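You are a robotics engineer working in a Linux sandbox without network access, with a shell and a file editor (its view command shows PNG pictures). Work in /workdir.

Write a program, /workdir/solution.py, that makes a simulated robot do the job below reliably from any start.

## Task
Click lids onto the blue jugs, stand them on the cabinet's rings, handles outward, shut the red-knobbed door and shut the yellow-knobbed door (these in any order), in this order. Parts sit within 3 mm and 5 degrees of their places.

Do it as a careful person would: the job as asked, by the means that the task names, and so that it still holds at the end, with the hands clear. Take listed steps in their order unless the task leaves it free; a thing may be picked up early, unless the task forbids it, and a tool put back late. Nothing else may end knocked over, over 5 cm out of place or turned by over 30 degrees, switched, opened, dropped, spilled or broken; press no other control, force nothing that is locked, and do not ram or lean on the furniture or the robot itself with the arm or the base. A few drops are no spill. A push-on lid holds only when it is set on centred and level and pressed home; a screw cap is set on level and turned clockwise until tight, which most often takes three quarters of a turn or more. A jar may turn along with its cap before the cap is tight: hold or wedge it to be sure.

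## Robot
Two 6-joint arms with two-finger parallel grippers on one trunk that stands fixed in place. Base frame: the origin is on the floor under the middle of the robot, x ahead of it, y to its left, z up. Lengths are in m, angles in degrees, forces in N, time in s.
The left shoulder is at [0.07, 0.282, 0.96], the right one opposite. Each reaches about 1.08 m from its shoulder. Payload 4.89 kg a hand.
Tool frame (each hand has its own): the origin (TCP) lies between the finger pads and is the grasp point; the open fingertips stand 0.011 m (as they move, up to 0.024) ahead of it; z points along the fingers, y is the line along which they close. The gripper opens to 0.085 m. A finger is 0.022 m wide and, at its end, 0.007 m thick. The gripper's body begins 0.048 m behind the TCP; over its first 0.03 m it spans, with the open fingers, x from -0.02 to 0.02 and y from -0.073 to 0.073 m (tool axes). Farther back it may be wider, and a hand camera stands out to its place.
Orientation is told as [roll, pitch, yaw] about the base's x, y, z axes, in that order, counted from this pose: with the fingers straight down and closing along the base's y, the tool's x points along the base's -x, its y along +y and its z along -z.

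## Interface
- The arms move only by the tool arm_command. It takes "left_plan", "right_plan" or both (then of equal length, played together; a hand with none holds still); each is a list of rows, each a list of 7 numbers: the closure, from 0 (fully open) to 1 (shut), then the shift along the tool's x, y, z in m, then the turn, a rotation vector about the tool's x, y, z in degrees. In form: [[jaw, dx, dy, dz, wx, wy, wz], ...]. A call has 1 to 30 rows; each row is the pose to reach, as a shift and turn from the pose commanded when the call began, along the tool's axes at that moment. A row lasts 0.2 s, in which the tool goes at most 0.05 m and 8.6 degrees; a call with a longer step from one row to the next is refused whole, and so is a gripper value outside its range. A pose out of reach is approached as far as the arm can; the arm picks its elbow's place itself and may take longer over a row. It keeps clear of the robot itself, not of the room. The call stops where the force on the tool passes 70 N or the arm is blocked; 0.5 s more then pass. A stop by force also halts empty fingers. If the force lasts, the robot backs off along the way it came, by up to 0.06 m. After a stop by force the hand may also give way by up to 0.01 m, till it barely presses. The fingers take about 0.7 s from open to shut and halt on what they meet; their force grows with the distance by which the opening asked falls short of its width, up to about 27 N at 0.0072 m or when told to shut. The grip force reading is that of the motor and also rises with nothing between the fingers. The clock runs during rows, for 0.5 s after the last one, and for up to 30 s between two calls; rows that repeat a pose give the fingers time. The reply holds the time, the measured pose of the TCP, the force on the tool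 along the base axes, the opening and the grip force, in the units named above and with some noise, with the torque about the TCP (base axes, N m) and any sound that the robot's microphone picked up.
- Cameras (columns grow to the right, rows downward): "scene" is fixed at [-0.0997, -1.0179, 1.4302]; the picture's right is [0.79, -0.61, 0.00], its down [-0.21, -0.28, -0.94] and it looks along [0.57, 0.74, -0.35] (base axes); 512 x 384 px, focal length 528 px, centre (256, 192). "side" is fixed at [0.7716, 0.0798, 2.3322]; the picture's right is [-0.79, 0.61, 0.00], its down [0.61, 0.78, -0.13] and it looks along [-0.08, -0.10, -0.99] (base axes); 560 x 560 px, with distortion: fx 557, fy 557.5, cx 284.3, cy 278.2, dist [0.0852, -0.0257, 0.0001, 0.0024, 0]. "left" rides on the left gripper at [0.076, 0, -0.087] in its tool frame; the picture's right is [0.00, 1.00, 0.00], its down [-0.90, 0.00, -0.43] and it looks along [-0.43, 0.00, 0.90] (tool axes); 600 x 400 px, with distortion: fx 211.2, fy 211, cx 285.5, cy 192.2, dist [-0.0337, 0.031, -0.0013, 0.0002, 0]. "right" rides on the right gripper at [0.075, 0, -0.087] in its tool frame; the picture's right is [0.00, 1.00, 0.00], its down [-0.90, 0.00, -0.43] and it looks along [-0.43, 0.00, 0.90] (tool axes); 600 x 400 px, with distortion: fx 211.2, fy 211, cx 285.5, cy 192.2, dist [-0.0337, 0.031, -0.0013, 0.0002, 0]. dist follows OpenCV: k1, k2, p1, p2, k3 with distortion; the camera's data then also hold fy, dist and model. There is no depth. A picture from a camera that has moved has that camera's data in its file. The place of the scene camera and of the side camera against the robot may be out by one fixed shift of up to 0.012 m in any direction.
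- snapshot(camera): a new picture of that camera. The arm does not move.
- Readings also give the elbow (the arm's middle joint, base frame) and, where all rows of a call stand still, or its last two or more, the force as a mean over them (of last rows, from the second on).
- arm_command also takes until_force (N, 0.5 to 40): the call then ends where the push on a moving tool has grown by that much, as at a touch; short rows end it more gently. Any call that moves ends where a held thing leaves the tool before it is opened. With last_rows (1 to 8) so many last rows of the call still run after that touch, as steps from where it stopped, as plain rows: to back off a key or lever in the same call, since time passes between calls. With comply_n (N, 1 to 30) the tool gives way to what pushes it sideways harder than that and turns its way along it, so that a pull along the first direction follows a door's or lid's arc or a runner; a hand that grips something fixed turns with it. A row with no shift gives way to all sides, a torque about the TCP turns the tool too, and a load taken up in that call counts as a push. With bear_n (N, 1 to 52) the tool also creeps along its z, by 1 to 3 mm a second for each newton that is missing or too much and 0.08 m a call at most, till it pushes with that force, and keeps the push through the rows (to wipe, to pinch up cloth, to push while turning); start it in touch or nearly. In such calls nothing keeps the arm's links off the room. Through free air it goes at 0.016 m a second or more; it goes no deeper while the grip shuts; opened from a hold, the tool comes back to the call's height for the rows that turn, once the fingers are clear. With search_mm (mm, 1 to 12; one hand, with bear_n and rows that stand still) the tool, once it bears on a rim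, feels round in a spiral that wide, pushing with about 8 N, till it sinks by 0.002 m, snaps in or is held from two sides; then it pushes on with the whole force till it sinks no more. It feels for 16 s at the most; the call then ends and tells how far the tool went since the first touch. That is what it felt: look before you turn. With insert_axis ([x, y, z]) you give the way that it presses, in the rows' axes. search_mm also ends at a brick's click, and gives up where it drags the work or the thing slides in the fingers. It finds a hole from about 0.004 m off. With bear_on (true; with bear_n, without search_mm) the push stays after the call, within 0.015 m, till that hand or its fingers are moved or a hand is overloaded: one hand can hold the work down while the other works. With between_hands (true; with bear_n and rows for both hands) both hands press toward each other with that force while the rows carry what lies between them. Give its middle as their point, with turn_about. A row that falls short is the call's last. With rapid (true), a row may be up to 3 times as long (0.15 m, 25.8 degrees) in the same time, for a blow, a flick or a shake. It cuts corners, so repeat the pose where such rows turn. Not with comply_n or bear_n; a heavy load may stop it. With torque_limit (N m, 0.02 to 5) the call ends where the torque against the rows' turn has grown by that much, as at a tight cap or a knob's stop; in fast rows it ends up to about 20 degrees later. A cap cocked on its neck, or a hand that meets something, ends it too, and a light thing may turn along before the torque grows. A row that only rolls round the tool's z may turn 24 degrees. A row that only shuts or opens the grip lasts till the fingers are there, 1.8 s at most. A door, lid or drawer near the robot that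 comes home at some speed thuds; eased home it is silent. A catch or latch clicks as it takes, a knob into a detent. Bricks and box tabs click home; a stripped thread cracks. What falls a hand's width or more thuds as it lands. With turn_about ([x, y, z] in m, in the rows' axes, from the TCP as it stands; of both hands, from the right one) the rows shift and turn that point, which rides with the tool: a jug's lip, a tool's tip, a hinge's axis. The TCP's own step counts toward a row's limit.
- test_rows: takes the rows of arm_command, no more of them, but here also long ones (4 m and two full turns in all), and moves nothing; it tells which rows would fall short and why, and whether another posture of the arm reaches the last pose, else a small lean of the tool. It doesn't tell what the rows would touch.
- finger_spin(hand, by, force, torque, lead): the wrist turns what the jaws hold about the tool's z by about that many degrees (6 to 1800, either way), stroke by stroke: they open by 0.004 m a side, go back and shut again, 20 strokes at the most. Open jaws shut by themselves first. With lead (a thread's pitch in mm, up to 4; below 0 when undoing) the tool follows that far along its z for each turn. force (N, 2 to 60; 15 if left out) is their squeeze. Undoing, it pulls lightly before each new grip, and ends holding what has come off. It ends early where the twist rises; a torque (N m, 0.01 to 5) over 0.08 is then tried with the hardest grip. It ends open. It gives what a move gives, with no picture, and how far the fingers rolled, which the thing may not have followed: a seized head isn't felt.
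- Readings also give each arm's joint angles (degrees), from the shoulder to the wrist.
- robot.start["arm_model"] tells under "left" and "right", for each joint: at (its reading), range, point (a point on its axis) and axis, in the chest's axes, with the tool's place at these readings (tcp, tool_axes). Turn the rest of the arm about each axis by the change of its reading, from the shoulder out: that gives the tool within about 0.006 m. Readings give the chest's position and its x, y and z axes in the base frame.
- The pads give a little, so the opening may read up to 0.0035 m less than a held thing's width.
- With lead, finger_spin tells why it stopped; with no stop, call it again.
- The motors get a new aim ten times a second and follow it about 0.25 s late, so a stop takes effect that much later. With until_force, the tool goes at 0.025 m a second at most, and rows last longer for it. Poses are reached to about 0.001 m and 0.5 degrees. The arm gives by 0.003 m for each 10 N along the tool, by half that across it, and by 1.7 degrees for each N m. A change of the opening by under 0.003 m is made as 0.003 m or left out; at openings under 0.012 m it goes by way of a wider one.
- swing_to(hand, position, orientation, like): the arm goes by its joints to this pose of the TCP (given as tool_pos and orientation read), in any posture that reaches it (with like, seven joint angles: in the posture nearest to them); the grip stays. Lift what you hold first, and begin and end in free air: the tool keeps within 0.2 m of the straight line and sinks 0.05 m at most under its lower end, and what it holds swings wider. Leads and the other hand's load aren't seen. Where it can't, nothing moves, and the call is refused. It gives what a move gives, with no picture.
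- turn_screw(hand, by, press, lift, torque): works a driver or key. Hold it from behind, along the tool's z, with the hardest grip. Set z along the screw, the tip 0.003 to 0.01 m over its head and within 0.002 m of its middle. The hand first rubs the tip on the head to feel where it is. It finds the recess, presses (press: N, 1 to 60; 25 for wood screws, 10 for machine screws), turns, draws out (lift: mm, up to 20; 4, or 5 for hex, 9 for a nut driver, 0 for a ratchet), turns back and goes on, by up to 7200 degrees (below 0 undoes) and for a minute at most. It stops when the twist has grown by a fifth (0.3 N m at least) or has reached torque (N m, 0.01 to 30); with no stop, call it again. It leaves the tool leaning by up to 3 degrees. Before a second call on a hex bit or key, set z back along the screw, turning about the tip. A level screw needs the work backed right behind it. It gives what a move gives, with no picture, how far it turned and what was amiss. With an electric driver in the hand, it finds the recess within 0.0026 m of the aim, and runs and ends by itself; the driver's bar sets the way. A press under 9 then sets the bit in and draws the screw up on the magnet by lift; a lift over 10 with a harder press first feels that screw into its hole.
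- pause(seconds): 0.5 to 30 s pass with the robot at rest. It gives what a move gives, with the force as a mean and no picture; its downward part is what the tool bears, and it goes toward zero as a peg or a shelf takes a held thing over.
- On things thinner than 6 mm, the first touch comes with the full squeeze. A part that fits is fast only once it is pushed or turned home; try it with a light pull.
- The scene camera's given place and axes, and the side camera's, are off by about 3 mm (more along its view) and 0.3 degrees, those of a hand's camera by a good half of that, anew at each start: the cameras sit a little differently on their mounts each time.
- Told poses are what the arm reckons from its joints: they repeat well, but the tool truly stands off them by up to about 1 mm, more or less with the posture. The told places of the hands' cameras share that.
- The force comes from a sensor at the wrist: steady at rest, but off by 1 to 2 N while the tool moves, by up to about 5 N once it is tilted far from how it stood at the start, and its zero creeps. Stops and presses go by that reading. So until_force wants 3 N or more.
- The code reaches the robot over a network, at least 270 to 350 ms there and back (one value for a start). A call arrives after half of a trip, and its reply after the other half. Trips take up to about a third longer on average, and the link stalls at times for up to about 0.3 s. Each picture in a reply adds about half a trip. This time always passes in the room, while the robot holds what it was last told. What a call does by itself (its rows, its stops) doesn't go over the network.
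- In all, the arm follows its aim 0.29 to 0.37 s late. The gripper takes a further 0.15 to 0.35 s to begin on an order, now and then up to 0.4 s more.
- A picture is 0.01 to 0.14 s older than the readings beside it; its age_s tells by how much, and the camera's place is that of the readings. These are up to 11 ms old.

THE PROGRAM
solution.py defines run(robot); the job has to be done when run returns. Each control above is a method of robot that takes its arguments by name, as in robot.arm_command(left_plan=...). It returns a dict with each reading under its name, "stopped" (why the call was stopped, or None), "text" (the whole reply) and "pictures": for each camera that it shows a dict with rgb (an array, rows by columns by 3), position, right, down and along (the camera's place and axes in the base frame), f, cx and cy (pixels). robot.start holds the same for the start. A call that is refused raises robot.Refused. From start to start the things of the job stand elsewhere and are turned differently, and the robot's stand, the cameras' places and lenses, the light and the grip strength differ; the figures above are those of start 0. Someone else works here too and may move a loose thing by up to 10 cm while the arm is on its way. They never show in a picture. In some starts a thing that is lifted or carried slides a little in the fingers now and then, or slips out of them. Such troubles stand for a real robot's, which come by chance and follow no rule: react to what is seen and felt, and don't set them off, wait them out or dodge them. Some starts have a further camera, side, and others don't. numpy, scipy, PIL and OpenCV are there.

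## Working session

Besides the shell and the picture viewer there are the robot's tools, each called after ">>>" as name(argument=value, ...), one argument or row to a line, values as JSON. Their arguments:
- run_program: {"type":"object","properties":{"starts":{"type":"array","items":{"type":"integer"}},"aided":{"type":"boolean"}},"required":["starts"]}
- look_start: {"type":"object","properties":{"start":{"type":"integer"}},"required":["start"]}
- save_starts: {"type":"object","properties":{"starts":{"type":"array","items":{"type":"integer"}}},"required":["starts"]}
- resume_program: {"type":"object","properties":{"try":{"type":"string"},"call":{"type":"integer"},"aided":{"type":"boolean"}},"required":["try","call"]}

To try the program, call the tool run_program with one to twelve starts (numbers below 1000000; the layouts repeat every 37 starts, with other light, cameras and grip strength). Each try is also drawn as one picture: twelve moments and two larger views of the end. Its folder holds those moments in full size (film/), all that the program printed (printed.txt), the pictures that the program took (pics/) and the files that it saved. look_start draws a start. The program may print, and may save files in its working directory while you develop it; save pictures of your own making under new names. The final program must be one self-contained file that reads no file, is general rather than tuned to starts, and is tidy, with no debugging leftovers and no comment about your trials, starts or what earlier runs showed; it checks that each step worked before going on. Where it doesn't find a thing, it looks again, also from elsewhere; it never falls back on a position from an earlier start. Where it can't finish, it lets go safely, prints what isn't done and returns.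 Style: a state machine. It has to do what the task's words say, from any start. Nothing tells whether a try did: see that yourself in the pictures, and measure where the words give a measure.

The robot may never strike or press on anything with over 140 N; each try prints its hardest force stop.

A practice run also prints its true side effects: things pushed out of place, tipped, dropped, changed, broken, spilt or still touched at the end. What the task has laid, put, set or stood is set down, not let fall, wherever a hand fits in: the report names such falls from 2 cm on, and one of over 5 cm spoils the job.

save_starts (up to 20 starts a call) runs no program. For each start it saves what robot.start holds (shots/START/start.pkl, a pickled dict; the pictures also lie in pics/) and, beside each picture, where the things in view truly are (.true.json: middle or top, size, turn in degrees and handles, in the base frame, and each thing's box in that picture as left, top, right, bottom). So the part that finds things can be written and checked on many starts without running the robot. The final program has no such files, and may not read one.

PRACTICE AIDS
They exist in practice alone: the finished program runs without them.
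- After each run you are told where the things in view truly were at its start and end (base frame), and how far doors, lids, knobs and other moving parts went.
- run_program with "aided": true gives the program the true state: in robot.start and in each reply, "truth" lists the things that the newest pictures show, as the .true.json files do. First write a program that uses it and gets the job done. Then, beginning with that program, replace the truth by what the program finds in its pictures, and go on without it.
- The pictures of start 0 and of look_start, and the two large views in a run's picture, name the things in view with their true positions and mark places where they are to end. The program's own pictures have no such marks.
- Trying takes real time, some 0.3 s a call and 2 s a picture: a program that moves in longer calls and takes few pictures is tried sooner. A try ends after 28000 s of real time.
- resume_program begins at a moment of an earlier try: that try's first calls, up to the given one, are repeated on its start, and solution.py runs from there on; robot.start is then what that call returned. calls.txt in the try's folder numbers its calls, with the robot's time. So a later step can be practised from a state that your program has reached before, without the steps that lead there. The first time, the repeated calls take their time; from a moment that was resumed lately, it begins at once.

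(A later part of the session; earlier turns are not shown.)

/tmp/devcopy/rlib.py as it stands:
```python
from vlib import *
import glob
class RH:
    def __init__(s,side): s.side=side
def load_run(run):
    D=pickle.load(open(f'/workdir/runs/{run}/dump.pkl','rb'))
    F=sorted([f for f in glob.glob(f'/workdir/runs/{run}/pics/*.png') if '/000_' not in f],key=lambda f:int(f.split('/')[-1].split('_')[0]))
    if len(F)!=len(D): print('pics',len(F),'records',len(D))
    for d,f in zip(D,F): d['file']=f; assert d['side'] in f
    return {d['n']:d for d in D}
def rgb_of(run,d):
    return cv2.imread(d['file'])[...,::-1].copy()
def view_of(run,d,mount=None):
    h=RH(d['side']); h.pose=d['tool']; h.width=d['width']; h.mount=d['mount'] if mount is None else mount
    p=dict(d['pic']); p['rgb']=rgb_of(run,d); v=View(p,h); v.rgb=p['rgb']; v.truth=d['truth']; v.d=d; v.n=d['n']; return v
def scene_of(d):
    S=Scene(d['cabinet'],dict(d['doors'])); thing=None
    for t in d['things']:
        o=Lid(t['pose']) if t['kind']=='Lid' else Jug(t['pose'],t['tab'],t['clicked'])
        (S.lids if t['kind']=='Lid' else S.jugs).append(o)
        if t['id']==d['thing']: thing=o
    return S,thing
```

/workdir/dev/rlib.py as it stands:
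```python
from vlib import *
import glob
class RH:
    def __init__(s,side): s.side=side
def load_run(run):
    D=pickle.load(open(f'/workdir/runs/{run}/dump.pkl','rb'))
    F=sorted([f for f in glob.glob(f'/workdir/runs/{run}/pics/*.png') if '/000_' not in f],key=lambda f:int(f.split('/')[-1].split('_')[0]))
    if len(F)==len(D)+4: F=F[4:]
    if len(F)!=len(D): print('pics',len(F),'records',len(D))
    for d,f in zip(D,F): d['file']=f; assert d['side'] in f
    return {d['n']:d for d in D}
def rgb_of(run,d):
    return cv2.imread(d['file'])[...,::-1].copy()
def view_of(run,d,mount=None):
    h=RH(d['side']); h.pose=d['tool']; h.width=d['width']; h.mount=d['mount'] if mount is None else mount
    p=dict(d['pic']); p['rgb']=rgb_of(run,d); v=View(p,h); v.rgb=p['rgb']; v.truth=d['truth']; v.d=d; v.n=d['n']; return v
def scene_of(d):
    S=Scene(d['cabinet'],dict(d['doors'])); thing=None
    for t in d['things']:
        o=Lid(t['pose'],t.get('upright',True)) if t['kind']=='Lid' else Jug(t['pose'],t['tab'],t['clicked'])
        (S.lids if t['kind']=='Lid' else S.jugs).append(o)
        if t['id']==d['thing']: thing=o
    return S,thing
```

```bash
cd /workdir/dev; for r in ../runs/034_start4*; do echo "$r $(grep -B12 'FORCED' $r/log.txt | grep APPROACH | tail -1 | cut -c20-) | $(grep FORCED $r/log.txt) $(tail -1 $r/log.txt)"; done; python summ.py 034 2>&1 | cut -c1-200 | grep -v thud
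```

```text
../runs/034_start400  real=518 left Jug tab 0>0 (-0.31,0.06)>(-0.11,-0.09)  c3.8 | FORCED DROP at [-112.5  -85.   239.1] tab END {'move': 9, 'trouble': 1, 'refuge': 0, 'slide': 1} real=1245
../runs/034_start401  |  END {'move': 14, 'trouble': 6, 'refuge': 0, 'stuck': 8} real=1846
../runs/034_start402  real=681 left Jug rim 67>15 (-0.48,0.06)>(0.11,-0.08)  c3.8 | FORCED DROP at [-54.8 -67.7 384.9] rim END {'move': 9, 'trouble': 2, 'refuge': 0, 'slide': 0, 'stuck': 2} real=2608
../runs/034_start403  real=601 left Jug tab 0>0 (-0.32,0.11)>(-0.11,-0.08)  c4.0 | FORCED DROP at [-244.2   92.5  314.3] tab END {'move': 11, 'slide': 1, 'trouble': 2, 'refuge': 0} real=1526
../runs/034_start404  |  END {'move': 12, 'trouble': 4, 'refuge': 0, 'stuck': 8} real=1654
../runs/034_start405  real=675 right Jug shelve 65>65 (0.37,-0.13)>(0.00,0.09)  c2.4 | FORCED DROP at [ 83.5 -61.2 279.1] shelve END {'move': 14, 'trouble': 2, 'refuge': 0, 'slide': 1} real=1659
../runs/034_start406  real=810 left Jug tab 0>0 (-0.40,0.02)>(-0.11,-0.09)  c4.3 | FORCED DROP at [-309.4   10.8  317.7] tab END {'move': 11, 'trouble': 2, 'refuge': 0, 'slide': 1} real=1486
../runs/034_start407  real=778 left Jug tab 0>0 (-0.27,0.12)>(0.00,-0.09)  c3.7 | FORCED DROP at [-115.6  -68.5  296.6] tab END {'move': 10, 'trouble': 3, 'refuge': 0, 'slide': 1, 'stuck': 2} real=2619
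../runs/034_start408  real=571 left Jug tab 0>0 (-0.34,0.12)>(-0.11,-0.08)  c3.9 | FORCED DROP at [-153.   -47.7  272.4] tab END {'move': 12, 'trouble': 4, 'refuge': 0, 'slide': 1, 'stuck': 2} real=2615
../runs/034_start409  real=645 right Jug tab 0>0 (-0.35,-0.14)>(-0.11,-0.09)  c4.1 | FORCED DROP at [-342.6 -136.6  246.7] tab END {'move': 11, 'slide': 1, 'trouble': 3, 'refuge': 0} real=1740
../runs/034_start410  real=452 right Jug flat 35>35 (0.43,-0.06)>(-0.00,-0.08)  c3.3 | FORCED DROP at [303.4 -77.  300.3] flat END {'move': 13, 'trouble': 2, 'refuge': 0, 'open': 1, 'slide': 1} real=1852
../runs/034_start411  real=601 right Jug tab 28>28 (0.33,-0.08)>(0.11,-0.08)  c4.6 | FORCED DROP at [319.3 -82.1 138.5] tab END {'move': 15, 'slide': 1, 'trouble': 8, 'refuge': 0, 'stuck': 7} real=2070
034_start400 END {'move': 9, 'trouble': 1, 'refuge': 0, 'slide': 1} real=1245 pecks 2 minsup [0.46, 0.49] slips 2 carry: forced drop | 
    final [0.3 0.6] -1deg [ 0.4 -0.1] -1deg [-1.2 -0.1] -1deg
034_start401 END {'move': 14, 'trouble': 6, 'refuge': 0, 'stuck': 8} real=1846 pecks 1 minsup [0.11, 0.67] slips 0 of the fingers | choose: no move is left that would help | choose: no move is left th
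034_start402 END {'move': 9, 'trouble': 2, 'refuge': 0, 'slide': 0, 'stuck': 2} real=2608 pecks 0 minsup [0.55, 0.58] slips 1 carry: forced drop | choose: no move is left that would help | Not done: 1
    TIME CAP
034_start403 END {'move': 11, 'slide': 1, 'trouble': 2, 'refuge': 0} real=1526 pecks 0 minsup [0.51, 0.51] slips 0 carry: forced drop | carry: the load has swung too far in the fingers | 
    final [-0.1  0.9] 0deg [ 0.8 -1.2] 0deg [ 1.  -0.5] -1deg
034_start404 END {'move': 12, 'trouble': 4, 'refuge': 0, 'stuck': 8} real=1654 pecks 2 minsup [0.12, 0.63] slips 0 t where it was | choose: no move is left that would help | choose: no move is left th
034_start405 END {'move': 14, 'trouble': 2, 'refuge': 0, 'slide': 1} real=1659 pecks 0 minsup [0.06, 0.41] slips 0 approach: a lid is not where it was | carry: forced drop | 
    final [-0.3 -0.8] -1deg [-0.8  0.6] 0deg [ 0.3 -0.8] -1deg
034_start406 END {'move': 11, 'trouble': 2, 'refuge': 0, 'slide': 1} real=1486 pecks 0 minsup [0.09, 0.5] slips 0 take: a lid is not where it was | carry: forced drop | 
    final [ 0.1 -0.3] -1deg [ 0.9 -1. ] -1deg [-0.6 -0.3] -1deg
034_start407 END {'move': 10, 'trouble': 3, 'refuge': 0, 'slide': 1, 'stuck': 2} real=2619 pecks 2 minsup [0.55, 0.6] slips 0 carry: forced drop | choose: no move is left that would help | choose: no 
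    TIME CAP
034_start408 END {'move': 12, 'trouble': 4, 'refuge': 0, 'slide': 1, 'stuck': 2} real=2615 pecks 2 minsup [0.54, 0.63] slips 4 he jug has shifted in the fingers and needs a new grip | choose: no move 
    TIME CAP
034_start409 END {'move': 11, 'slide': 1, 'trouble': 3, 'refuge': 0} real=1740 pecks 1 minsup [0.45, 0.55] slips 4 carry: forced drop | carry: the load has swung too far in the fingers | take: the jug
    final [-0.9  0.1] -1deg [ 0.6 -0.7] -1deg [-1.   0.8] -1deg
034_start410 END {'move': 13, 'trouble': 2, 'refuge': 0, 'open': 1, 'slide': 1} real=1852 pecks 0 minsup [0.49, 0.53] slips 2 carry: forced drop | take: the fingers met something on their way in | 
    final [0.4 0.2] 0deg [ 0.4 -0.5] 0deg [-0.4  0.2] 0deg
034_start411 END {'move': 15, 'slide': 1, 'trouble': 8, 'refuge': 0, 'stuck': 7} real=2070 pecks 0 minsup [0.54, 0.57] slips 0  would help | choose: no move is left that would help | choose: no move i
```

```bash
cd /workdir/dev; for r in 034_start401 034_start404; do echo == $r; grep -v "door \(red\|yellow\)\|  Jug \|stock from\|locate\|held\|stock took\|cabinet seen\|feel left\|touch" ../runs/$r/log.txt | cut -c1-150 | head -70; done
```

```text
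== 034_start401
 find_cabinet #0 t=0 real=0 
HOOK jug 0
 survey #8 t=19 real=13 
     Lid [-125.3 -116.3    0. ]    merit 1.14  err [-0.3  0.8 -0.8]  dyaw -0 tilt 0/0
     Lid [ 125.3 -115.7    0. ]    merit 1.11  err [ 0.1 -0.2 -0.8]  dyaw 1 tilt 0/0
     Lid [  -0. -116.    0.]    merit 1.10  err [-0.7  0.3 -0.8]  dyaw -1 tilt 0/0
 choose #39 t=92 real=182 
APPROACH #39 t=92 real=190 right Lid tab 0>0 (-0.13,-0.12)>(-0.36,-0.13)  c10.6
 take #46 t=135 real=215 
 carry #51 t=143 real=224 
TROUBLE carry the lid has slipped out of the fingers
 recover #52 t=149 real=238 
 survey #56 t=162 real=245 
     Lid [   0.2 -116.9    0. ]    merit 1.12  err [-1.2 -0.4 -0.8]  dyaw 2 tilt 0/0
     Lid [ 125.5 -116.2    0. ] kept   merit 1.08  err [-0.2 -0.7 -0.8]  dyaw 1 tilt 0/0
     Lid [-125.  -117.2    0. ]    merit 1.06  err [-0.8 -0.1 -0.8]  dyaw 3 tilt 0/0
 choose #74 t=199 real=425 
APPROACH #74 t=199 real=428 right Lid tab 0>0 (0.00,-0.12)>(-0.36,-0.13)  c10.9
 take #81 t=243 real=453 
 carry #86 t=251 real=462 
 seat_lid #90 t=264 real=477 
 press_lid #97 t=279 real=492 
      #102 r stop=None F=[-2.  -2.1 21.4] w=0.0119 ['heard: snap'] 
 choose #106 t=292 real=506 
APPROACH #106 t=292 real=524 right Jug rim 30>30 (0.41,0.01)>(0.37,-0.13)  c3.1
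 take #114 t=330 real=549 
 carry #119 t=338 real=557 
 set_down #121 t=342 real=561 
    lowered to 0.4
 choose #126 t=352 real=570 
APPROACH #126 t=352 real=605 right Lid tab 15>15 (0.13,-0.12)>(0.37,-0.12)  c6.4
TROUBLE approach a lid is not where it was
 recover #132 t=378 real=624 
 survey #134 t=387 real=629 
     Lid [-125.  -117.3    0. ]    merit 1.11  err [-0.9 -0.1 -0.8]  dyaw 6 tilt 0/0
     Lid [142.5 -67.3   0. ]    merit 0.98  err [ 0.5 -1.2 -0.8]  dyaw 1 tilt 0/0
 choose #152 t=424 real=818 
APPROACH #152 t=424 real=842 right Lid tab 15>15 (-0.13,-0.12)>(0.37,-0.13)  c6.8
 take #160 t=471 real=869 
 carry #165 t=479 real=878 
TROUBLE carry the lid has slipped out of the fingers
 recover #166 t=484 real=887 
 survey #170 t=497 real=895 
     Lid [-114.4  -93.6    0. ]    merit 1.12  err [-0.6  0.1 -0.8]  dyaw 2 tilt 0/0
     Lid [142.5 -67.1   0. ] kept   merit 1.01  err [ 0.6 -1.1 -0.8]  dyaw 1 tilt 0/0
 choose #188 t=533 real=1080 
APPROACH #188 t=533 real=1107 right Lid tab 15>15 (-0.11,-0.09)>(0.37,-0.13)  c7.2
 take #195 t=578 real=1128 
 carry #200 t=586 real=1135 
 seat_lid #204 t=602 real=1160 
 press_lid #213 t=621 real=1179 
      #218 r stop=None F=[-2.5  0.  17.6] w=0.0119 ['heard: snap'] 
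 choose #222 t=634 real=1193 
TROUBLE choose no move is left that would help
 recover #222 t=634 real=1199 
 survey #225 t=646 real=1205 
     Lid [142.4 -67.3   0. ] kept   merit 0.99  err [ 0.4 -1.1 -0.8]  dyaw 1 tilt 0/0
 choose #246 t=688 real=1356 
APPROACH #246 t=688 real=1386 left Jug tab 0>0 (-0.36,-0.13)>(-0.37,-0.06)  c1.5
 take #253 t=738 real=1412 
 carry #258 t=746 real=1420 
 set_down #260 t=748 real=1424 
    lowered to 0.4
 choose #265 t=758 real=1432 
APPROACH #265 t=758 real=1461 left Jug handle 10>10 (-0.42,0.09)>(-0.49,0.08)  c1.9
 take #272 t=788 real=1479 
 carry #277 t=796 real=1487 
 set_down #279 t=799 real=1490 
    lowered to -0.0
 choose #284 t=809 real=1496 
== 034_start404
 find_cabinet #0 t=0 real=0 
HOOK jug 0
 survey #8 t=18 real=14 
     Lid [   0.4 -116.9    0. ]    merit 1.18  err [-0.9 -0.8  0.8]  dyaw -1 tilt 0/0
     Lid [ 131.7 -154.6    0. ]    merit 1.05  err [-1.5 -1.1  0.8]  dyaw 2 tilt 0/0
     Lid [-125.8 -116.4    0. ]    merit 0.98  err [-0.4  0.5  0.8]  dyaw 0 tilt 0/0
     Lid [   0.4 -116.9    0. ]    merit 1.18  err [-0.9 -0.8  0.8]  dyaw -1 tilt 0/0
     Lid [ 131.7 -154.6    0. ]    merit 1.05  err [-1.5 -1.1  0.8]  dyaw 2 tilt 0/0
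     Lid [-125.8 -116.4    0. ]    merit 0.98  err [-0.4  0.5  0.8]  dyaw 0 tilt 0/0
 choose #46 t=136 real=382 
APPROACH #46 t=136 real=402 right Lid tab 0>0 (0.13,-0.15)>(0.37,-0.00)  c6.6
 take #54 t=184 real=429 
 carry #59 t=192 real=437 
 seat_lid #63 t=206 real=462 
 press_lid #70 t=221 real=478 
      #75 r stop=None F=[-3.5 -1.6 23.1] w=0.0120 ['heard: snap'] 
 choose #79 t=234 real=492 
APPROACH #79 t=234 real=497 left Lid tab 15>15 (0.00,-0.12)>(-0.28,0.12)  c6.0
 take #88 t=260 real=510 
 carry #93 t=268 real=517 
 seat_lid #97 t=283 real=535 
 press_lid #111 t=312 real=561 
      #117 l stop=None F=[-1.7 -0.8 20.4] w=0.0120 ['heard: snap'] 
 choose #121 t=327 real=576 
APPROACH #121 t=327 real=597 left Jug rim 87>15 (-0.48,-0.04)>(-0.49,-0.06)  c3.0
 take #128 t=348 real=608 
 carry #133 t=356 real=616 
 set_down #136 t=364 real=626 
    lowered to -0.2
 choose #142 t=376 real=635 
APPROACH #142 t=376 real=643 left Lid tab 15>15 (-0.13,-0.12)>(-0.49,-0.06)  c1.3
TROUBLE approach a lid is not where it was
 recover #149 t=393 real=656 
 survey #151 t=402 real=661 
     Lid [-145.5  -64.5    0. ]    merit 1.02  err [-1.4  2.2  0.8]  dyaw -3 tilt 0/0
 choose #170 t=441 real=842 
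TROUBLE choose no move is left that would help
 recover #170 t=441 real=851 
 survey #173 t=478 real=869 
     Lid [-145.7  -64.6    0. ] kept   merit 1.03  err [-1.6  2.3  0.8]  dyaw -3 tilt 0/0
 choose #190 t=513 real=1057 
APPROACH #190 t=513 real=1097 right Jug tab 0>0 (0.37,-0.00)>(0.37,0.01)  c1.4
 take #196 t=556 real=1117 
 carry #201 t=564 real=1126 
 set_down #203 t=568 real=1130 
    lowered to 0.4
 choose #210 t=581 real=1139 
APPROACH #210 t=581 real=1167 left Jug tab 0>0 (-0.28,0.12)>(-0.30,0.08)  c1.5
 take #219 t=611 real=1183 
 carry #224 t=619 real=1191 
 set_down #226 t=622 real=1195 
    lowered to -0.9
 choose #232 t=634 real=1203 
TROUBLE choose no move is left that would help
 recover #232 t=634 real=1211 
 survey #233 t=642 real=1214 
     Lid [-145.3  -64.6    0. ]    merit 1.08  err [-1.6  2.   0.8]  dyaw -3 tilt 0/0
 choose #253 t=683 real=1379 
APPROACH #253 t=683 real=1403 left Jug tab 0>0 (-0.30,0.08)>(-0.30,0.08)  c1.4
 take #261 t=730 real=1427 
 carry #266 t=739 real=1436 
 set_down #268 t=742 real=1440 
    lowered to -1.1
 choose #273 t=752 real=1449 
APPROACH #273 t=752 real=1477 right Jug tab 0>0 (0.37,0.01)>(0.37,0.01)  c1.4
 take #281 t=781 real=1491 
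 carry #286 t=789 real=1497 
 set_down #288 t=792 real=1501 
    lowered to 0.4
 choose #295 t=805 real=1509 
```

```bash
cd /workdir/dev; ls; wc -l p[1-7]_*.py; cat p3_plans.py
```

```text
aided1.py
base.py
c0.txt
c1.txt
cam.py
collect.py
common.py
cover.py
cover2.py
dev.sh
devh.sh
devlog.py
devr.sh
dlib.py
e1.py
e10.py
e2.py
e3.py
e4.py
e5.py
e6.py
e7.py
e8.py
e9.py
ed.py
exp1.py
exp10.py
exp11.py
exp2.py
exp3.py
exp4.py
exp5.py
exp6.py
exp7.py
exp8.py
exp9.py
hook.py
lib.py
m_scene.png
m_side.png
mk.sh
o1.txt
o2.txt
offplan.py
p1_geometry.py
p2_world.py
p3_plans.py
p4_hands.py
p5_vision.py
p6_things.py
p7_job.py
pics.py
prof
q.py
q10.py
q11.py
q12.py
q13.py
q14.py
q15.py
q16.py
q17.py
q18.py
q19.py
q2.py
q20.py
q21.py
q22.py
q23.py
q24.py
q25.py
q26.py
q27.py
q28.py
q29.py
q3.py
q30.py
q31.py
q32.py
q33.py
q34.py
q35.py
q36.py
q37.py
q38.py
q39.py
q4.py
q40.py
q41.py
q42.py
q43.py
q44.py
q45.py
q46.py
q47.py
q48.py
q49.py
q5.py
q50.py
q6.py
q7.py
q8.py
q9.py
rlib.py
rplan.py
s0.txt
s1.txt
shim.py
show.py
stock.py
summ.py
synth.py
t.png
t1.png
truth.py
tstock.py
ulib.py
upic.py
view.py
vlib.py
way.pkl
way.txt
zoom.py
   175 p1_geometry.py
   473 p2_world.py
   475 p3_plans.py
   125 p4_hands.py
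   260 p5_vision.py
   391 p6_things.py
   504 p7_job.py
  2403 total


# ---------------------------------------------------------------------------- grasps and transfers


@dataclass(eq=False)
class Grasp:
    kind: str
    tool: np.ndarray  # the tool's pose in the thing's frame
    opening: float  # of the fingers on their way in and out
    width: float  # of what they close on
    cost: float


def over_tab(heading, lean):
    """The tool's pose in a lid's frame, with the fingertips just over the lid's top."""
    sine, cosine = np.sin(np.radians(lean)), np.cos(np.radians(lean))
    height = 0.030 + 0.011 * abs(sine) + tip_reach(TAB_WIDTH) * cosine
    return turn(Z, heading) @ hand_pose((-0.017 * sine, 0.0, height), 0.0, lean)


def tab_grasps(seat=np.eye(4)):
    return [Grasp('tab', seat @ over_tab(heading, lean), 0.04, TAB_WIDTH, (lean / 40) ** 2 + 0.2 * (lean < 0))
            for heading, lean in itertools.product((0, 180), (0, 15, -15, 28, -28, 40))]


def edge_grasps(azimuth):
    """Pinches of a tumbled lid by a hand that comes from an azimuth: of its tab, however that is
    turned, over its top and bottom, or on its wall."""
    grasps = []
    for roll in (0, 180):
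        grasps += [Grasp('stub', over_tab(azimuth + 180, lean) @ turn(Z, roll), 0.052, TAB_WIDTH, 1.2)
                   for lean in (40, 60, 85)]
        tips = hand_pose((LID_RADIUS - 0.016, 0.0, LID_FLANGE / 2), 180.0, 90.0, 90.0 + roll)
        grasps.append(Grasp('edge', turn(Z, azimuth) @ tips @ shift(z=-tip_reach(LID_FLANGE)), 0.055, LID_FLANGE, 1.0))
        for side, (lean, x, z) in itertools.product((1, -1), ((125, -0.012, 0.007), (155, -0.004, 0.011))):
            tips = hand_pose((x, side * (LID_PLUG_RADIUS - 0.002), z), 180.0, lean, roll)
            grasps.append(Grasp('wall', turn(Z, azimuth) @ tips @ shift(z=-tip_reach(0.0)), 0.03, 0.005, 2.0))
    return grasps


def handle_grasps():
    """Pinches of the handle's two edges at its bend, where the jug can't swing between the pads."""
    return [Grasp('shelve' if lean > 50 else 'handle',
                  hand_pose((0.074, 0.0, 0.133), 180.0, lean, roll) @ shift(z=-0.001 - 0.003 * (lean < 50)),
                  0.042, HANDLE_WIDTH, abs(lean - 65) / 30 if lean > 50 else 0.4)
            for lean, roll in [(65, 0), (55, 0), (73, 0), (40, 0), (25, 0), (10, 0), (25, 180), (10, 180)]]


def clear_of_jug(grasps):
    """Those of the grasps in which the hand has room beside the jug that it takes."""
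    solids, kept = Jug(np.eye(4)).solids(), []
    for grasp in grasps:
        spheres = np.r_[HAND_SPHERES, finger_spheres(FULL_OPENING)] if grasp.kind == 'body' else HAND_SPHERES
        if clearance_of(apply(grasp.tool[None], spheres[:, :3]), spheres[:, 3], solids)[0] > -0.002:
            kept.append(grasp)
    return kept


@functools.cache
def rim_grasps():
    grasps = []
    for azimuth, way, lean in itertools.product((60, 90, 120, 150, 210, 240, 270, 300), (90, -90),
                                                (0, 15, -15, 30, -30, 45, -45)):
        depth = 0.010 / np.cos(np.radians(lean)) + 0.0055 * abs(np.tan(np.radians(lean)))
        tool = (turn(Z, azimuth) @ hand_pose((0.0435, 0.0, JUG_HEIGHT - 0.009), way, lean)
                @ shift(z=depth - tip_reach(0.0)))
        grasps.append(Grasp('rim', tool, 0.03, 0.007, 0.8 + (lean / 45) ** 2 / 2 + 0.4 * (120 < azimuth < 240)))
    return grasps


@functools.cache
def flat_grasps():
    """Pinches of the handle's inner and outer face, from beside the jug."""
    grasps = []
    for side, roll, lean in itertools.product((1, -1), (0, 180), (148, 135, 120, 105, 90, 75, 60, 45, 35)):
        sine, cosine = np.sin(np.radians(lean)), abs(np.cos(np.radians(lean)))
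        tool = hand_pose((0.0815, -side * 0.006, 0.092), side * -90.0, lean, roll)
        tool = tool @ shift(z=-tip_reach(HANDLE_THICKNESS) - 0.0077 * cosine / sine)
        grasps.append(Grasp('flat', tool, 0.032, HANDLE_THICKNESS, 0.9 + abs(lean - 60) / 150))
    return grasps


@functools.cache
def body_grasps():
    """Grips across the body of a lying jug near its foot, where that is narrow enough."""
    ways = ((68, 0.035, 0.007), (90, 0.035, 0.002), (112, 0.03, 0.005), (135, 0.022, 0.002), (158, 0.018, 0.002))
    return clear_of_jug(
        Grasp('body', turn(Z, azimuth) @ hand_pose((0.0, 0.0, height), 180.0, lean, roll) @ shift(z=-short),
              FULL_OPENING, 2 * jug_radius(height), 1.6 + lean / 200)
        for azimuth in np.arange(67.5, 300.0, 22.5) for lean, height, short in ways for roll in (0, 180))


def grasps_of(thing):
    if isinstance(thing, Lid):
        return tab_grasps() if tilt_of(thing.pose) < 55.0 else []
    grasps = flat_grasps() + (handle_grasps() if thing.upright else body_grasps())
    return grasps + (tab_grasps(thing.seat()) if thing.lidded else rim_grasps())


@dataclass(eq=False)
class Transfer:
    """One pick and place."""
    hand: object
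    thing: object
    grasp: Grasp
    target: np.ndarray
    cost: float
    onto: Jug = None  # the jug that a lid goes onto
    door: tuple = None  # a door that has to make way first, and the angle for it


class Planner:
    """Chooses the hand, the grasp and the place for each move of a thing."""

    LEAST_ROOM = 0.003
    WAY_IN = 0.06
    LIFT = 0.03
    SEAT_LIFT = 0.045
    SHELF_LIFT = 0.02
    SHELF_WAY = 0.165
    MOST_TRANSFERS = 5  # of one jug, after which its detours are given up
    TIPPING_COSTS = {25: 1.0, 38: 1.3, 52: 2.0, 150: 7.0}  # of leaving a lid at a tilt
    VIEW_RAY = 12.0  # from the fingers' direction to the middle of the camera's free view

    def __init__(self, scene, hands, trunk):
        self.scene, self.hands, self.trunk = scene, hands, trunk

    def space(self, hand, opening, load=None, without=(), parked=True):
        """The free space of a hand; the other one counts as parked or as where it is."""
        other = next(h for h in self.hands if h is not hand)
        solids = self.scene.solids(without) + other.kinematics.solids(other.park if parked else other.pose)
        return Space(hand.kinematics, solids, self.trunk, opening, load)

    def way_out(self, pose):
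        """The poses that a thing passes on its straight ways up from where it rests."""
        if pose[2, 3] > self.scene.cabinet[2, 3] + 0.1:
            return [shift(z=self.SEAT_LIFT) @ pose]
        if not self.scene.inside(pose[:3, 3]):
            return [shift(z=self.LIFT) @ pose]
        raised = shift(z=self.SHELF_LIFT) @ pose
        return [raised, shift(*-self.SHELF_WAY * self.scene.cabinet[:3, 1]) @ raised]

    def prices(self, hand, thing, grasps, poses, without=()):
        """For each pose and grasp, the cost of taking or leaving the thing there; inf if it can't be done."""
        poses = np.reshape(poses, (-1, 4, 4))
        clear = np.reshape([self.way_out(pose)[-1] for pose in poses], (-1, 4, 4))
        tools = np.reshape([grasp.tool for grasp in grasps], (-1, 4, 4))
        held = poses[:, None] @ tools
        room = np.full(held.shape[:2], 0.06)
        for opening in {grasp.opening for grasp in grasps}:
            space = self.space(hand, opening, without=(thing, *without))
            for passed in (held, clear[:, None] @ tools, held @ shift(z=-self.WAY_IN),
                           held @ shift(z=-self.WAY_IN / 2)):
                left = (room > self.LEAST_ROOM) & [grasp.opening == opening for grasp in grasps]
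                room[left] = np.minimum(room[left], space.clearance(passed[left], isinstance(thing, Jug)))
        angles = hand.kinematics.solve(held.reshape(-1, 4, 4))[0].reshape(*room.shape, 6)
        strain = np.maximum(35.0 - angles[..., 2], 0.0) / 30 + np.maximum(abs(angles[..., 5]) - 150, 0.0) / 20
        own = [grasp.cost / 2 + 0.4 * thing.failures[hand, grasp.kind] for grasp in grasps]
        middles = apply(poses, [apply(inverse(thing.pose), thing.middle)])
        levers = abs(np.sum(np.cross(middles - held[..., :3, 3], Z) * held[..., :3, 1], axis=-1))
        sway = np.maximum(levers - 0.025, 0.0) * [30.0 * (grasp.kind in ('tab', 'flat')) for grasp in grasps]
        return np.where(room > self.LEAST_ROOM, own + strain + sway + np.maximum(0.025 - room, 0.0) * 50, np.inf)

    def spots(self, thing, upright=True):
        """Free poses on the board and on the table to leave a thing in, and what each costs."""
        scene = self.scene
        if upright:
            places = ([(x, -0.085, 0.0) for x in RING_SPOTS[:, 0]]
                      + [(s * x, y, 0.3) for s in (1, -1) for x in (0.3, 0.37, 0.49, 0.56)
                         for y in (-0.125, -0.06, 0.01, 0.08)])
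            turns = [(heading,) for heading in range(-180, 180, 30)]
            feet = circle(JUG_FOOT_RADIUS + 0.012, 0.0, 8)
        else:
            places = [(s * x, y, 0.3) for s in (1, -1) for x in (0.32, 0.52, 0.55, 0.62)
                      for y in (-0.1, -0.06, 0.0, 0.08)]
            turns = list(itertools.product(range(-180, 180, 15), ('left', 'right')))
            feet = [(r, 0.0, h) for r in (0.0, 0.095) for h in (-0.01, JUG_HEIGHT + 0.01)]
        poses, costs = [], []
        for (x, y, cost), turned in itertools.product(places, turns):
            top = scene.top_under(apply(scene.cabinet, (x, y, 0.0)))
            pose = scene.cabinet @ (standing if upright else lying)(x, y, top - scene.cabinet[2, 3], *turned)
            corners = apply(pose, feet)
            if np.all(scene.top_under(corners) == top) and scene.local(corners)[:, 1].min() > TABLE_EDGE + 0.02:
                poses.append(pose)
                costs.append(cost)
        poses, spheres = np.array(poses), thing.spheres()
        solids = [solid for solid in scene.solids((thing,)) + self.trunk if not solid.support]
        room = clearance_of(apply(poses, spheres[:, :3]), spheres[:, 3], solids)
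        costs = np.array(costs) + (0.06 - room) * 10
        good = room > Space.MARGIN
        for pose in [thing.pose, *thing.left]:
            distance, angle = gap(poses, pose)
            good &= (distance > 0.03) | (angle > 20.0)
        return poses[good], costs[good]

    def transfers(self, thing, poses, rest, choice=None):
        """The transfers that take a thing to one of the poses, given what each pose costs afterward."""
        poses, rest = poses[np.isfinite(rest)], rest[np.isfinite(rest)]
        distance, angle = gap(poses, thing.pose)
        moves = []
        for hand in self.hands if len(poses) else ():
            grasps = choice or grasps_of(thing)
            taking = self.prices(hand, thing, grasps, thing.pose)[0]
            grasps = [grasp for grasp, price in zip(grasps, taking) if price < np.inf]
            total = self.prices(hand, thing, grasps, poses) + taking[taking < np.inf]
            total += (rest + 1.0 + 2.0 * distance + angle / 600)[:, None]
            moves += [Transfer(hand, thing, grasps[k], poses[i], total[i, k])
                      for i, k in zip(*np.nonzero(total < np.inf))]
        return moves

    def onward_costs(self, jug, poses, goals, rest, grasps):
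        """For each pose, what it costs to take the jug from there to the best of the goals."""
        goals, rest = goals[np.isfinite(rest)], rest[np.isfinite(rest)]
        costs = np.full(len(poses), np.inf)
        ways = 1.0 + 2.0 * gap(poses[:, None], goals[None])[0] + rest
        for hand in self.hands if len(goals) else ():
            taking = self.prices(hand, jug, grasps, poses)
            for k in np.flatnonzero(np.isfinite(taking).any(axis=0)):
                leaving = self.prices(hand, jug, grasps[k:k + 1], goals)[:, 0]
                costs = np.minimum(costs, taking[:, k] + (ways + leaving).min(axis=1))
        return costs

    def overhang(self, move):
        """How much nearer to the table's edge than it has to the load comes on its way; None if there is no way."""
        hand, thing, grasp = move.hand, move.thing, move.grasp
        loaded = self.space(hand, grasp.width, moved(inverse(grasp.tool), thing.spheres()), (thing,))
        start, end = (self.way_out(pose)[-1] @ grasp.tool for pose in (thing.pose, move.target))
        way = loaded.route(start, end, self.scene.edge_toll)
        if way is None or self.space(hand, grasp.opening).route(
                hand.park, thing.pose @ grasp.tool @ shift(z=-self.WAY_IN)) is None:
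            return None
        middle = apply(inverse(thing.pose @ grasp.tool), thing.middle)
        depths = [self.scene.local(apply(pose, middle))[1] for pose in [start, *way]]
        return min(depths[0], depths[-1], TABLE_EDGE + 0.06) - min(depths)

    def best(self, moves, sequel=None):
        """The cheapest move that can be routed, over the table if possible, and after which a sequel finds a move."""
        misses, second_best = Counter(), None
        for move in sorted(moves, key=lambda move: move.cost):
            grasp, target = (move.hand, move.thing, move.grasp), move.target.tobytes()
            if misses[grasp] >= 2 or misses[target] or sum(misses.values()) >= 20:
                continue
            overhang = self.overhang(move)
            if overhang is None or (overhang > 0.01 and second_best):
                misses[grasp] += 1 if overhang is None else 2
                continue
            before, move.thing.pose = move.thing.pose, move.target
            leads_on = sequel is None or sequel() is not None
            move.thing.pose = before
            if not leads_on:
                misses[target] += 2
            elif overhang > 0.01:
                misses[grasp], second_best = 2, move
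            else:
                return move
        return second_best

    def lid_transfers(self, jug, place):
        """The transfers of a loose lid onto a jug whose foot is at that place."""
        seats = np.array([standing(*place + LID_SEAT * Z, heading) for heading in range(-180, 180, 20)])
        moves, grasps = [], tab_grasps()
        for hand in self.hands:
            seating = self.prices(hand, Lid(np.eye(4)), grasps, seats, (jug,))
            for lid in (lid for lid in self.scene.lids if lid.upright and np.isfinite(seating).any()):
                distance, angle = gap(seats, lid.pose)
                total = (seating + self.prices(hand, lid, grasps, lid.pose)[0]
                         + (2.0 * distance + angle / 600 + jug.failures[hand, 'seat'])[:, None])
                moves += [Transfer(hand, lid, grasps[k], seats[i], total[i, k], jug)
                          for i, k in zip(*np.nonzero(total < np.inf))]
        return moves

    def lid_move(self, jugs):
        """A lid's transfer onto one of the jugs, chosen so that the other lids suit the other jugs."""
        lids, worst = self.scene.lids, 5.0
        moves = [move for jug in jugs if self.scene.steady(jug) for move in self.lid_transfers(jug, jug.pose[:3, 3])]
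        pairs = {(jug, lid): min([m.cost for m in moves if m.onto is jug and m.thing is lid] + [worst])
                 for jug in jugs for lid in lids}
        for move in moves:
            others = [jug for jug in jugs if jug is not move.onto]
            move.cost = 1.1 * move.cost + min(
                sum(pairs[pair] for pair in zip(others, order))
                for order in itertools.permutations(lid for lid in lids if lid is not move.thing))
        return self.best(moves)

    def standing_moves(self, jug):
        """Tries for the first transfer toward standing a jug where one of the lids can go on it."""
        poses, costs = self.spots(jug)
        places, place_of = np.unique(poses[:, :3, 3].round(4), axis=0, return_inverse=True)
        seating = [min([move.cost for move in self.lid_transfers(jug, place)] + [np.inf]) for place in places]
        rest = costs + np.array(seating)[place_of.ravel()] / 2
        yield self.best(self.transfers(jug, poses, rest), lambda: self.best(self.lid_transfers(jug, jug.pose[:3, 3])))
        yield from self.detours(jug, poses, costs, rest)

    def shelving_moves(self, jug):
        """Tries for the first transfer toward standing a jug on one of the free rings."""
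        rings = self.scene.free_rings(jug)
        goals = np.reshape([self.scene.ring(index) for index in rings], (-1, 4, 4))
        goal_costs = np.array([0.5 * (index == 1) for index in rings])

        def direct():
            return self.best([move for move in self.transfers(jug, goals, goal_costs) if move.grasp.kind == 'shelve'])

        move = direct()
        if move is not None:
            yield move
        poses, costs = self.spots(jug)
        shelving = [grasp for grasp in handle_grasps() if grasp.kind == 'shelve']
        rest = costs + self.onward_costs(jug, poses, goals, goal_costs, shelving)
        yield self.best(self.transfers(jug, poses, rest), direct)
        yield from self.detours(jug, poses, costs, rest)

    def detours(self, jug, poses, costs, rest):
        """Tries for a transfer after which a jug can go on to the poses: standing elsewhere, or lying otherwise."""
        if not np.isfinite(rest).any() or len(jug.left) > self.MOST_TRANSFERS:
            return
        tops = tab_grasps(jug.seat()) if jug.lidded else rim_grasps()[::5]
        onward = self.onward_costs(jug, poses, poses, rest, handle_grasps() + tops)
        yield self.best(self.transfers(jug, poses, costs + onward))
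        if not jug.upright:
            beds, bed_costs = self.spots(jug, upright=False)
            onward = self.onward_costs(jug, beds, poses, costs, [g for g in grasps_of(jug) if g.tool[2, 2] < 0.1])
            yield self.best(self.transfers(jug, beds, bed_costs + onward))

    def tipping_transfers(self, lid):
        """The transfers that leave a lid leaning so little that it settles level, or else upside down with room."""
        spots, costs = self.spots(lid)
        poses = np.concatenate([spots @ tipped(tilt) for tilt in self.TIPPING_COSTS])
        costs = np.concatenate([costs + cost for cost in self.TIPPING_COSTS.values()])
        return [move for azimuth in range(0, 360, 30)
                for move in self.transfers(lid, poses @ turn(Z, -azimuth), costs, edge_grasps(azimuth))
                if move.grasp.kind != 'wall' or tilt_of(move.target) > 90.0]

    def moves_aside(self, thing):
        """The transfers of a thing to the free places; to lie or lean there if it can't be stood up."""
        moves = self.transfers(thing, *self.spots(thing))
        if isinstance(thing, Lid) and not thing.upright:
            return moves + self.tipping_transfers(thing)
        return moves if moves or thing.upright else self.transfers(thing, *self.spots(thing, upright=False))

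    def freeing_moves(self, thing, neighbours):
        """Tries for a transfer that frees a hemmed-in thing: of a neighbour, or of itself once a door is swung."""
        scene = self.scene
        for other in neighbours:
            if np.linalg.norm(other.middle - thing.middle) < 0.25:
                yield self.best(self.moves_aside(other), lambda: self.best(self.moves_aside(thing)))
        colour = next(colour for colour, side in DOOR_SIDE.items() if side * scene.local(thing.middle)[0] >= 0.0)
        for goal in (85.0, 65.0, 45.0, DOOR_STOP - 2.0):
            before, angle = scene.doors[colour], scene.free_swing(colour, goal)
            scene.doors[colour] = angle
            move = self.best(self.moves_aside(thing))
            scene.doors[colour] = before
            if move is not None and self.door_sweeps(colour, angle):
                yield replace(move, door=(colour, angle))

    def clearing_move(self):
        """A transfer that frees a hemmed-in thing, else one that takes a loose thing to a roomier place."""
        things = self.scene.lids + [jug for jug in self.scene.jugs if not jug.placed]
        moves = list(filter(None, (self.best(self.moves_aside(thing)) for thing in things)))
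        free = [move.thing for move in moves]
        freeing = (move for thing in things if thing not in free for move in self.freeing_moves(thing, free))
        return next(filter(None, freeing), None) or min(
            moves, key=lambda move: move.cost + len(move.thing.left), default=None)

    def next_move(self):
        """The next transfer of the job, lids first and detours last; None if there is none that can be done."""
        scene = self.scene
        loose = sorted((jug for jug in scene.jugs if not jug.placed),
                       key=lambda jug: (not jug.upright, not scene.inside(jug.middle), abs(scene.local(jug.middle)[0])))
        bare = [jug for jug in loose if not jug.lidded]
        if bare and scene.lids:
            tumbled = [lid for lid in scene.lids if not lid.upright]
            tries = [(self.best(self.moves_aside(lid)) for lid in tumbled), map(self.lid_move, [bare]),
                     *map(self.standing_moves, bare)]
        else:
            tries = [self.shelving_moves(jug) for jug in loose if jug.clicked]
        return next(filter(None, (next(moves, None) for _ in range(3) for moves in tries)), None)

    def refuges(self, hand, grasp):
        """The free poses that a hand can leave its load in, the nearest first."""
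        thing = hand.load
        choices = [self.spots(thing)]
        if self.scene.rests(replace(thing, pose=thing.left[-1])):
            choices.append((thing.left[-1][None], [0.0]))
        if isinstance(thing, Jug):
            poses, costs = self.spots(thing, upright=False)
            choices.append((poses, costs + 3.0))
        poses, costs = (np.concatenate(column) for column in zip(*choices))
        distance, angle = gap(poses, thing.pose)
        costs = costs + self.prices(hand, thing, [grasp], poses)[:, 0] + 4.0 * distance + angle / 200
        for strayed in (other for other in self.scene.jugs + self.scene.lids if other.missed and other is not thing):
            costs += 1.5 * (gap(poses, strayed.pose)[0] < 0.2)
        for index in np.argsort(costs)[:12]:
            if costs[index] < np.inf and self.route(hand, hand.holding(self.way_out(poses[index])[-1])):
                yield poses[index]

    def present_space(self, hand):
        """The free space of a hand as it is now, with its load."""
        if hand.load is None:
            return self.space(hand, hand.width, parked=False)
        return self.space(hand, hand.width, moved(hand.held, hand.load.spheres()), (hand.load,), parked=False)

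    def route(self, hand, goal):
        """Way points from where a hand is to the goal, over the table with a load; None if there are none."""
        space = self.present_space(hand)
        if hand.load is not None:
            return space.route(hand.aim, goal, self.scene.edge_toll) or space.route(hand.aim, goal)
        way = space.route(hand.aim, goal)
        if way is None:
            legs = space.route(hand.park, goal), space.route(hand.aim, hand.park)
            way = legs[1] + legs[0] if all(legs) else None
        return way

    def way_back(self, hand):
        """The end of the short straight move that best frees a hand; None where it is free."""
        space, pose = self.present_space(hand), hand.aim
        if space.clearance(pose[None])[0] > 0.015:
            return None
        ways = [-pose[:3, 2], Z, unit(Z - pose[:3, 2]), -self.scene.cabinet[:3, 1],
                unit(hand.kinematics.base - pose[:3, 3])]
        ends = [shift(*0.05 * way) @ pose for way in ways]
        rooms = [space.line_room(pose, end)[1] for end in ends]
        return ends[np.argmax([3.0 * room.min() + room.mean() for room in rooms])]

    def viewpoints(self, hand, points, distance, tilt, heading=None, near=None, without=()):
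        """Tool poses from which the camera sees the points from about that distance, tilt (from
        straight down) and heading, the best first."""
        ray = turn(Y, -self.VIEW_RAY)[:3, 2]
        choices = np.array(list(itertools.product(range(-180, 180, 15), range(0, 71, 14), (1.0, 1.3))))
        poses = np.array([hand_pose(points.mean(axis=0), way, slant - self.VIEW_RAY)
                          @ shift(*-hand.eye - farther * distance * ray) for way, slant, farther in choices])
        ways, slants, farther = choices.T
        away, angle = gap(poses, hand.park if near is None else near)
        costs = abs(slants - tilt) / 50 + 2.0 * farther + 0.5 * away
        costs += angle / 400 if heading is None else abs(wrap(ways - heading)) / 80
        free = np.flatnonzero(self.space(hand, hand.opening).clearance(poses) > Space.MARGIN)
        screens = self.scene.screens(without)
        costs[free] += [5.0 * hidden(apply(pose, hand.eye), points, screens).mean() for pose in poses[free]]
        return poses[free[np.argsort(costs[free])]]

    def past_load(self, view, points):
        """Tool poses near the present one from which the camera sees the points past its load, the best first."""
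        hand = view.hand
        steps = np.concatenate([circle(radius, height, 12) for radius, height in ((0.06, 0.02), (0.085, 0.03))])
        poses = np.array([shift(*step) @ hand.aim for step in steps])
        poses = poses[self.present_space(hand).clearance(poses) > 0.015]
        merits = []
        for pose in poses:
            seen = apply(view.tool @ inverse(pose), points)
            ray = unit(seen.mean(axis=0) - view.camera[:3, 3])
            merits.append(view.sees(seen, hand.load.solids()).mean() - ray[2])
        return poses[np.argsort(np.negative(merits))]

    def door_sweeps(self, colour, goal):
        """Hands with the poses in which their shut fingers push a door round to an angle, the best first."""
        scene = self.scene
        side = np.sign(scene.doors[colour] - goal + 1e-6)
        push = 0.15, DOOR_THICKNESS / 2 + side * (DOOR_THICKNESS / 2 + 0.014), CABINET_HEIGHT - 0.018
        angles = np.linspace(scene.doors[colour] + 12.0 * side, goal, 25)
        spots = [apply(scene.door_frame(colour, angle), push) for angle in angles]
        body = np.r_[HAND_SPHERES, finger_spheres(0.0)[7:15]]
        sweeps = []
        for hand in self.hands:
            space = self.space(hand, 0.0, without=(colour,))
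            for heading, lean in itertools.product(range(-180, 180, 15), (0, 15, 30)):
                poses = np.array([hand_pose(spot, heading, lean) @ shift(z=-0.017) for spot in spots])
                joints = hand.kinematics.solve(poses)[0]
                room = space.clearance(np.r_[poses, shift(z=self.WAY_IN) @ poses[[0, -1]]]).min()
                if room > 0.005 and abs(np.diff(joints, axis=0)).max() < 15.0:
                    room = min(room, *(clearance_of(apply(pose[None], body[:, :3]), body[:, 3],
                                                    scene.door_solids(colour, angle))[0]
                                       for pose, angle in zip(poses[::4], angles[::4])))
                    sweeps.append((lean / 30 + max(0.02 - room, 0.0) * 100 + max(35.0 - joints[:, 2].min(), 0.0) / 20
                                   + abs(joints[:, 5]).max() / 300, hand, poses))
        return [sweep[1:] for sweep in sorted(sweeps, key=lambda sweep: sweep[0])]
```

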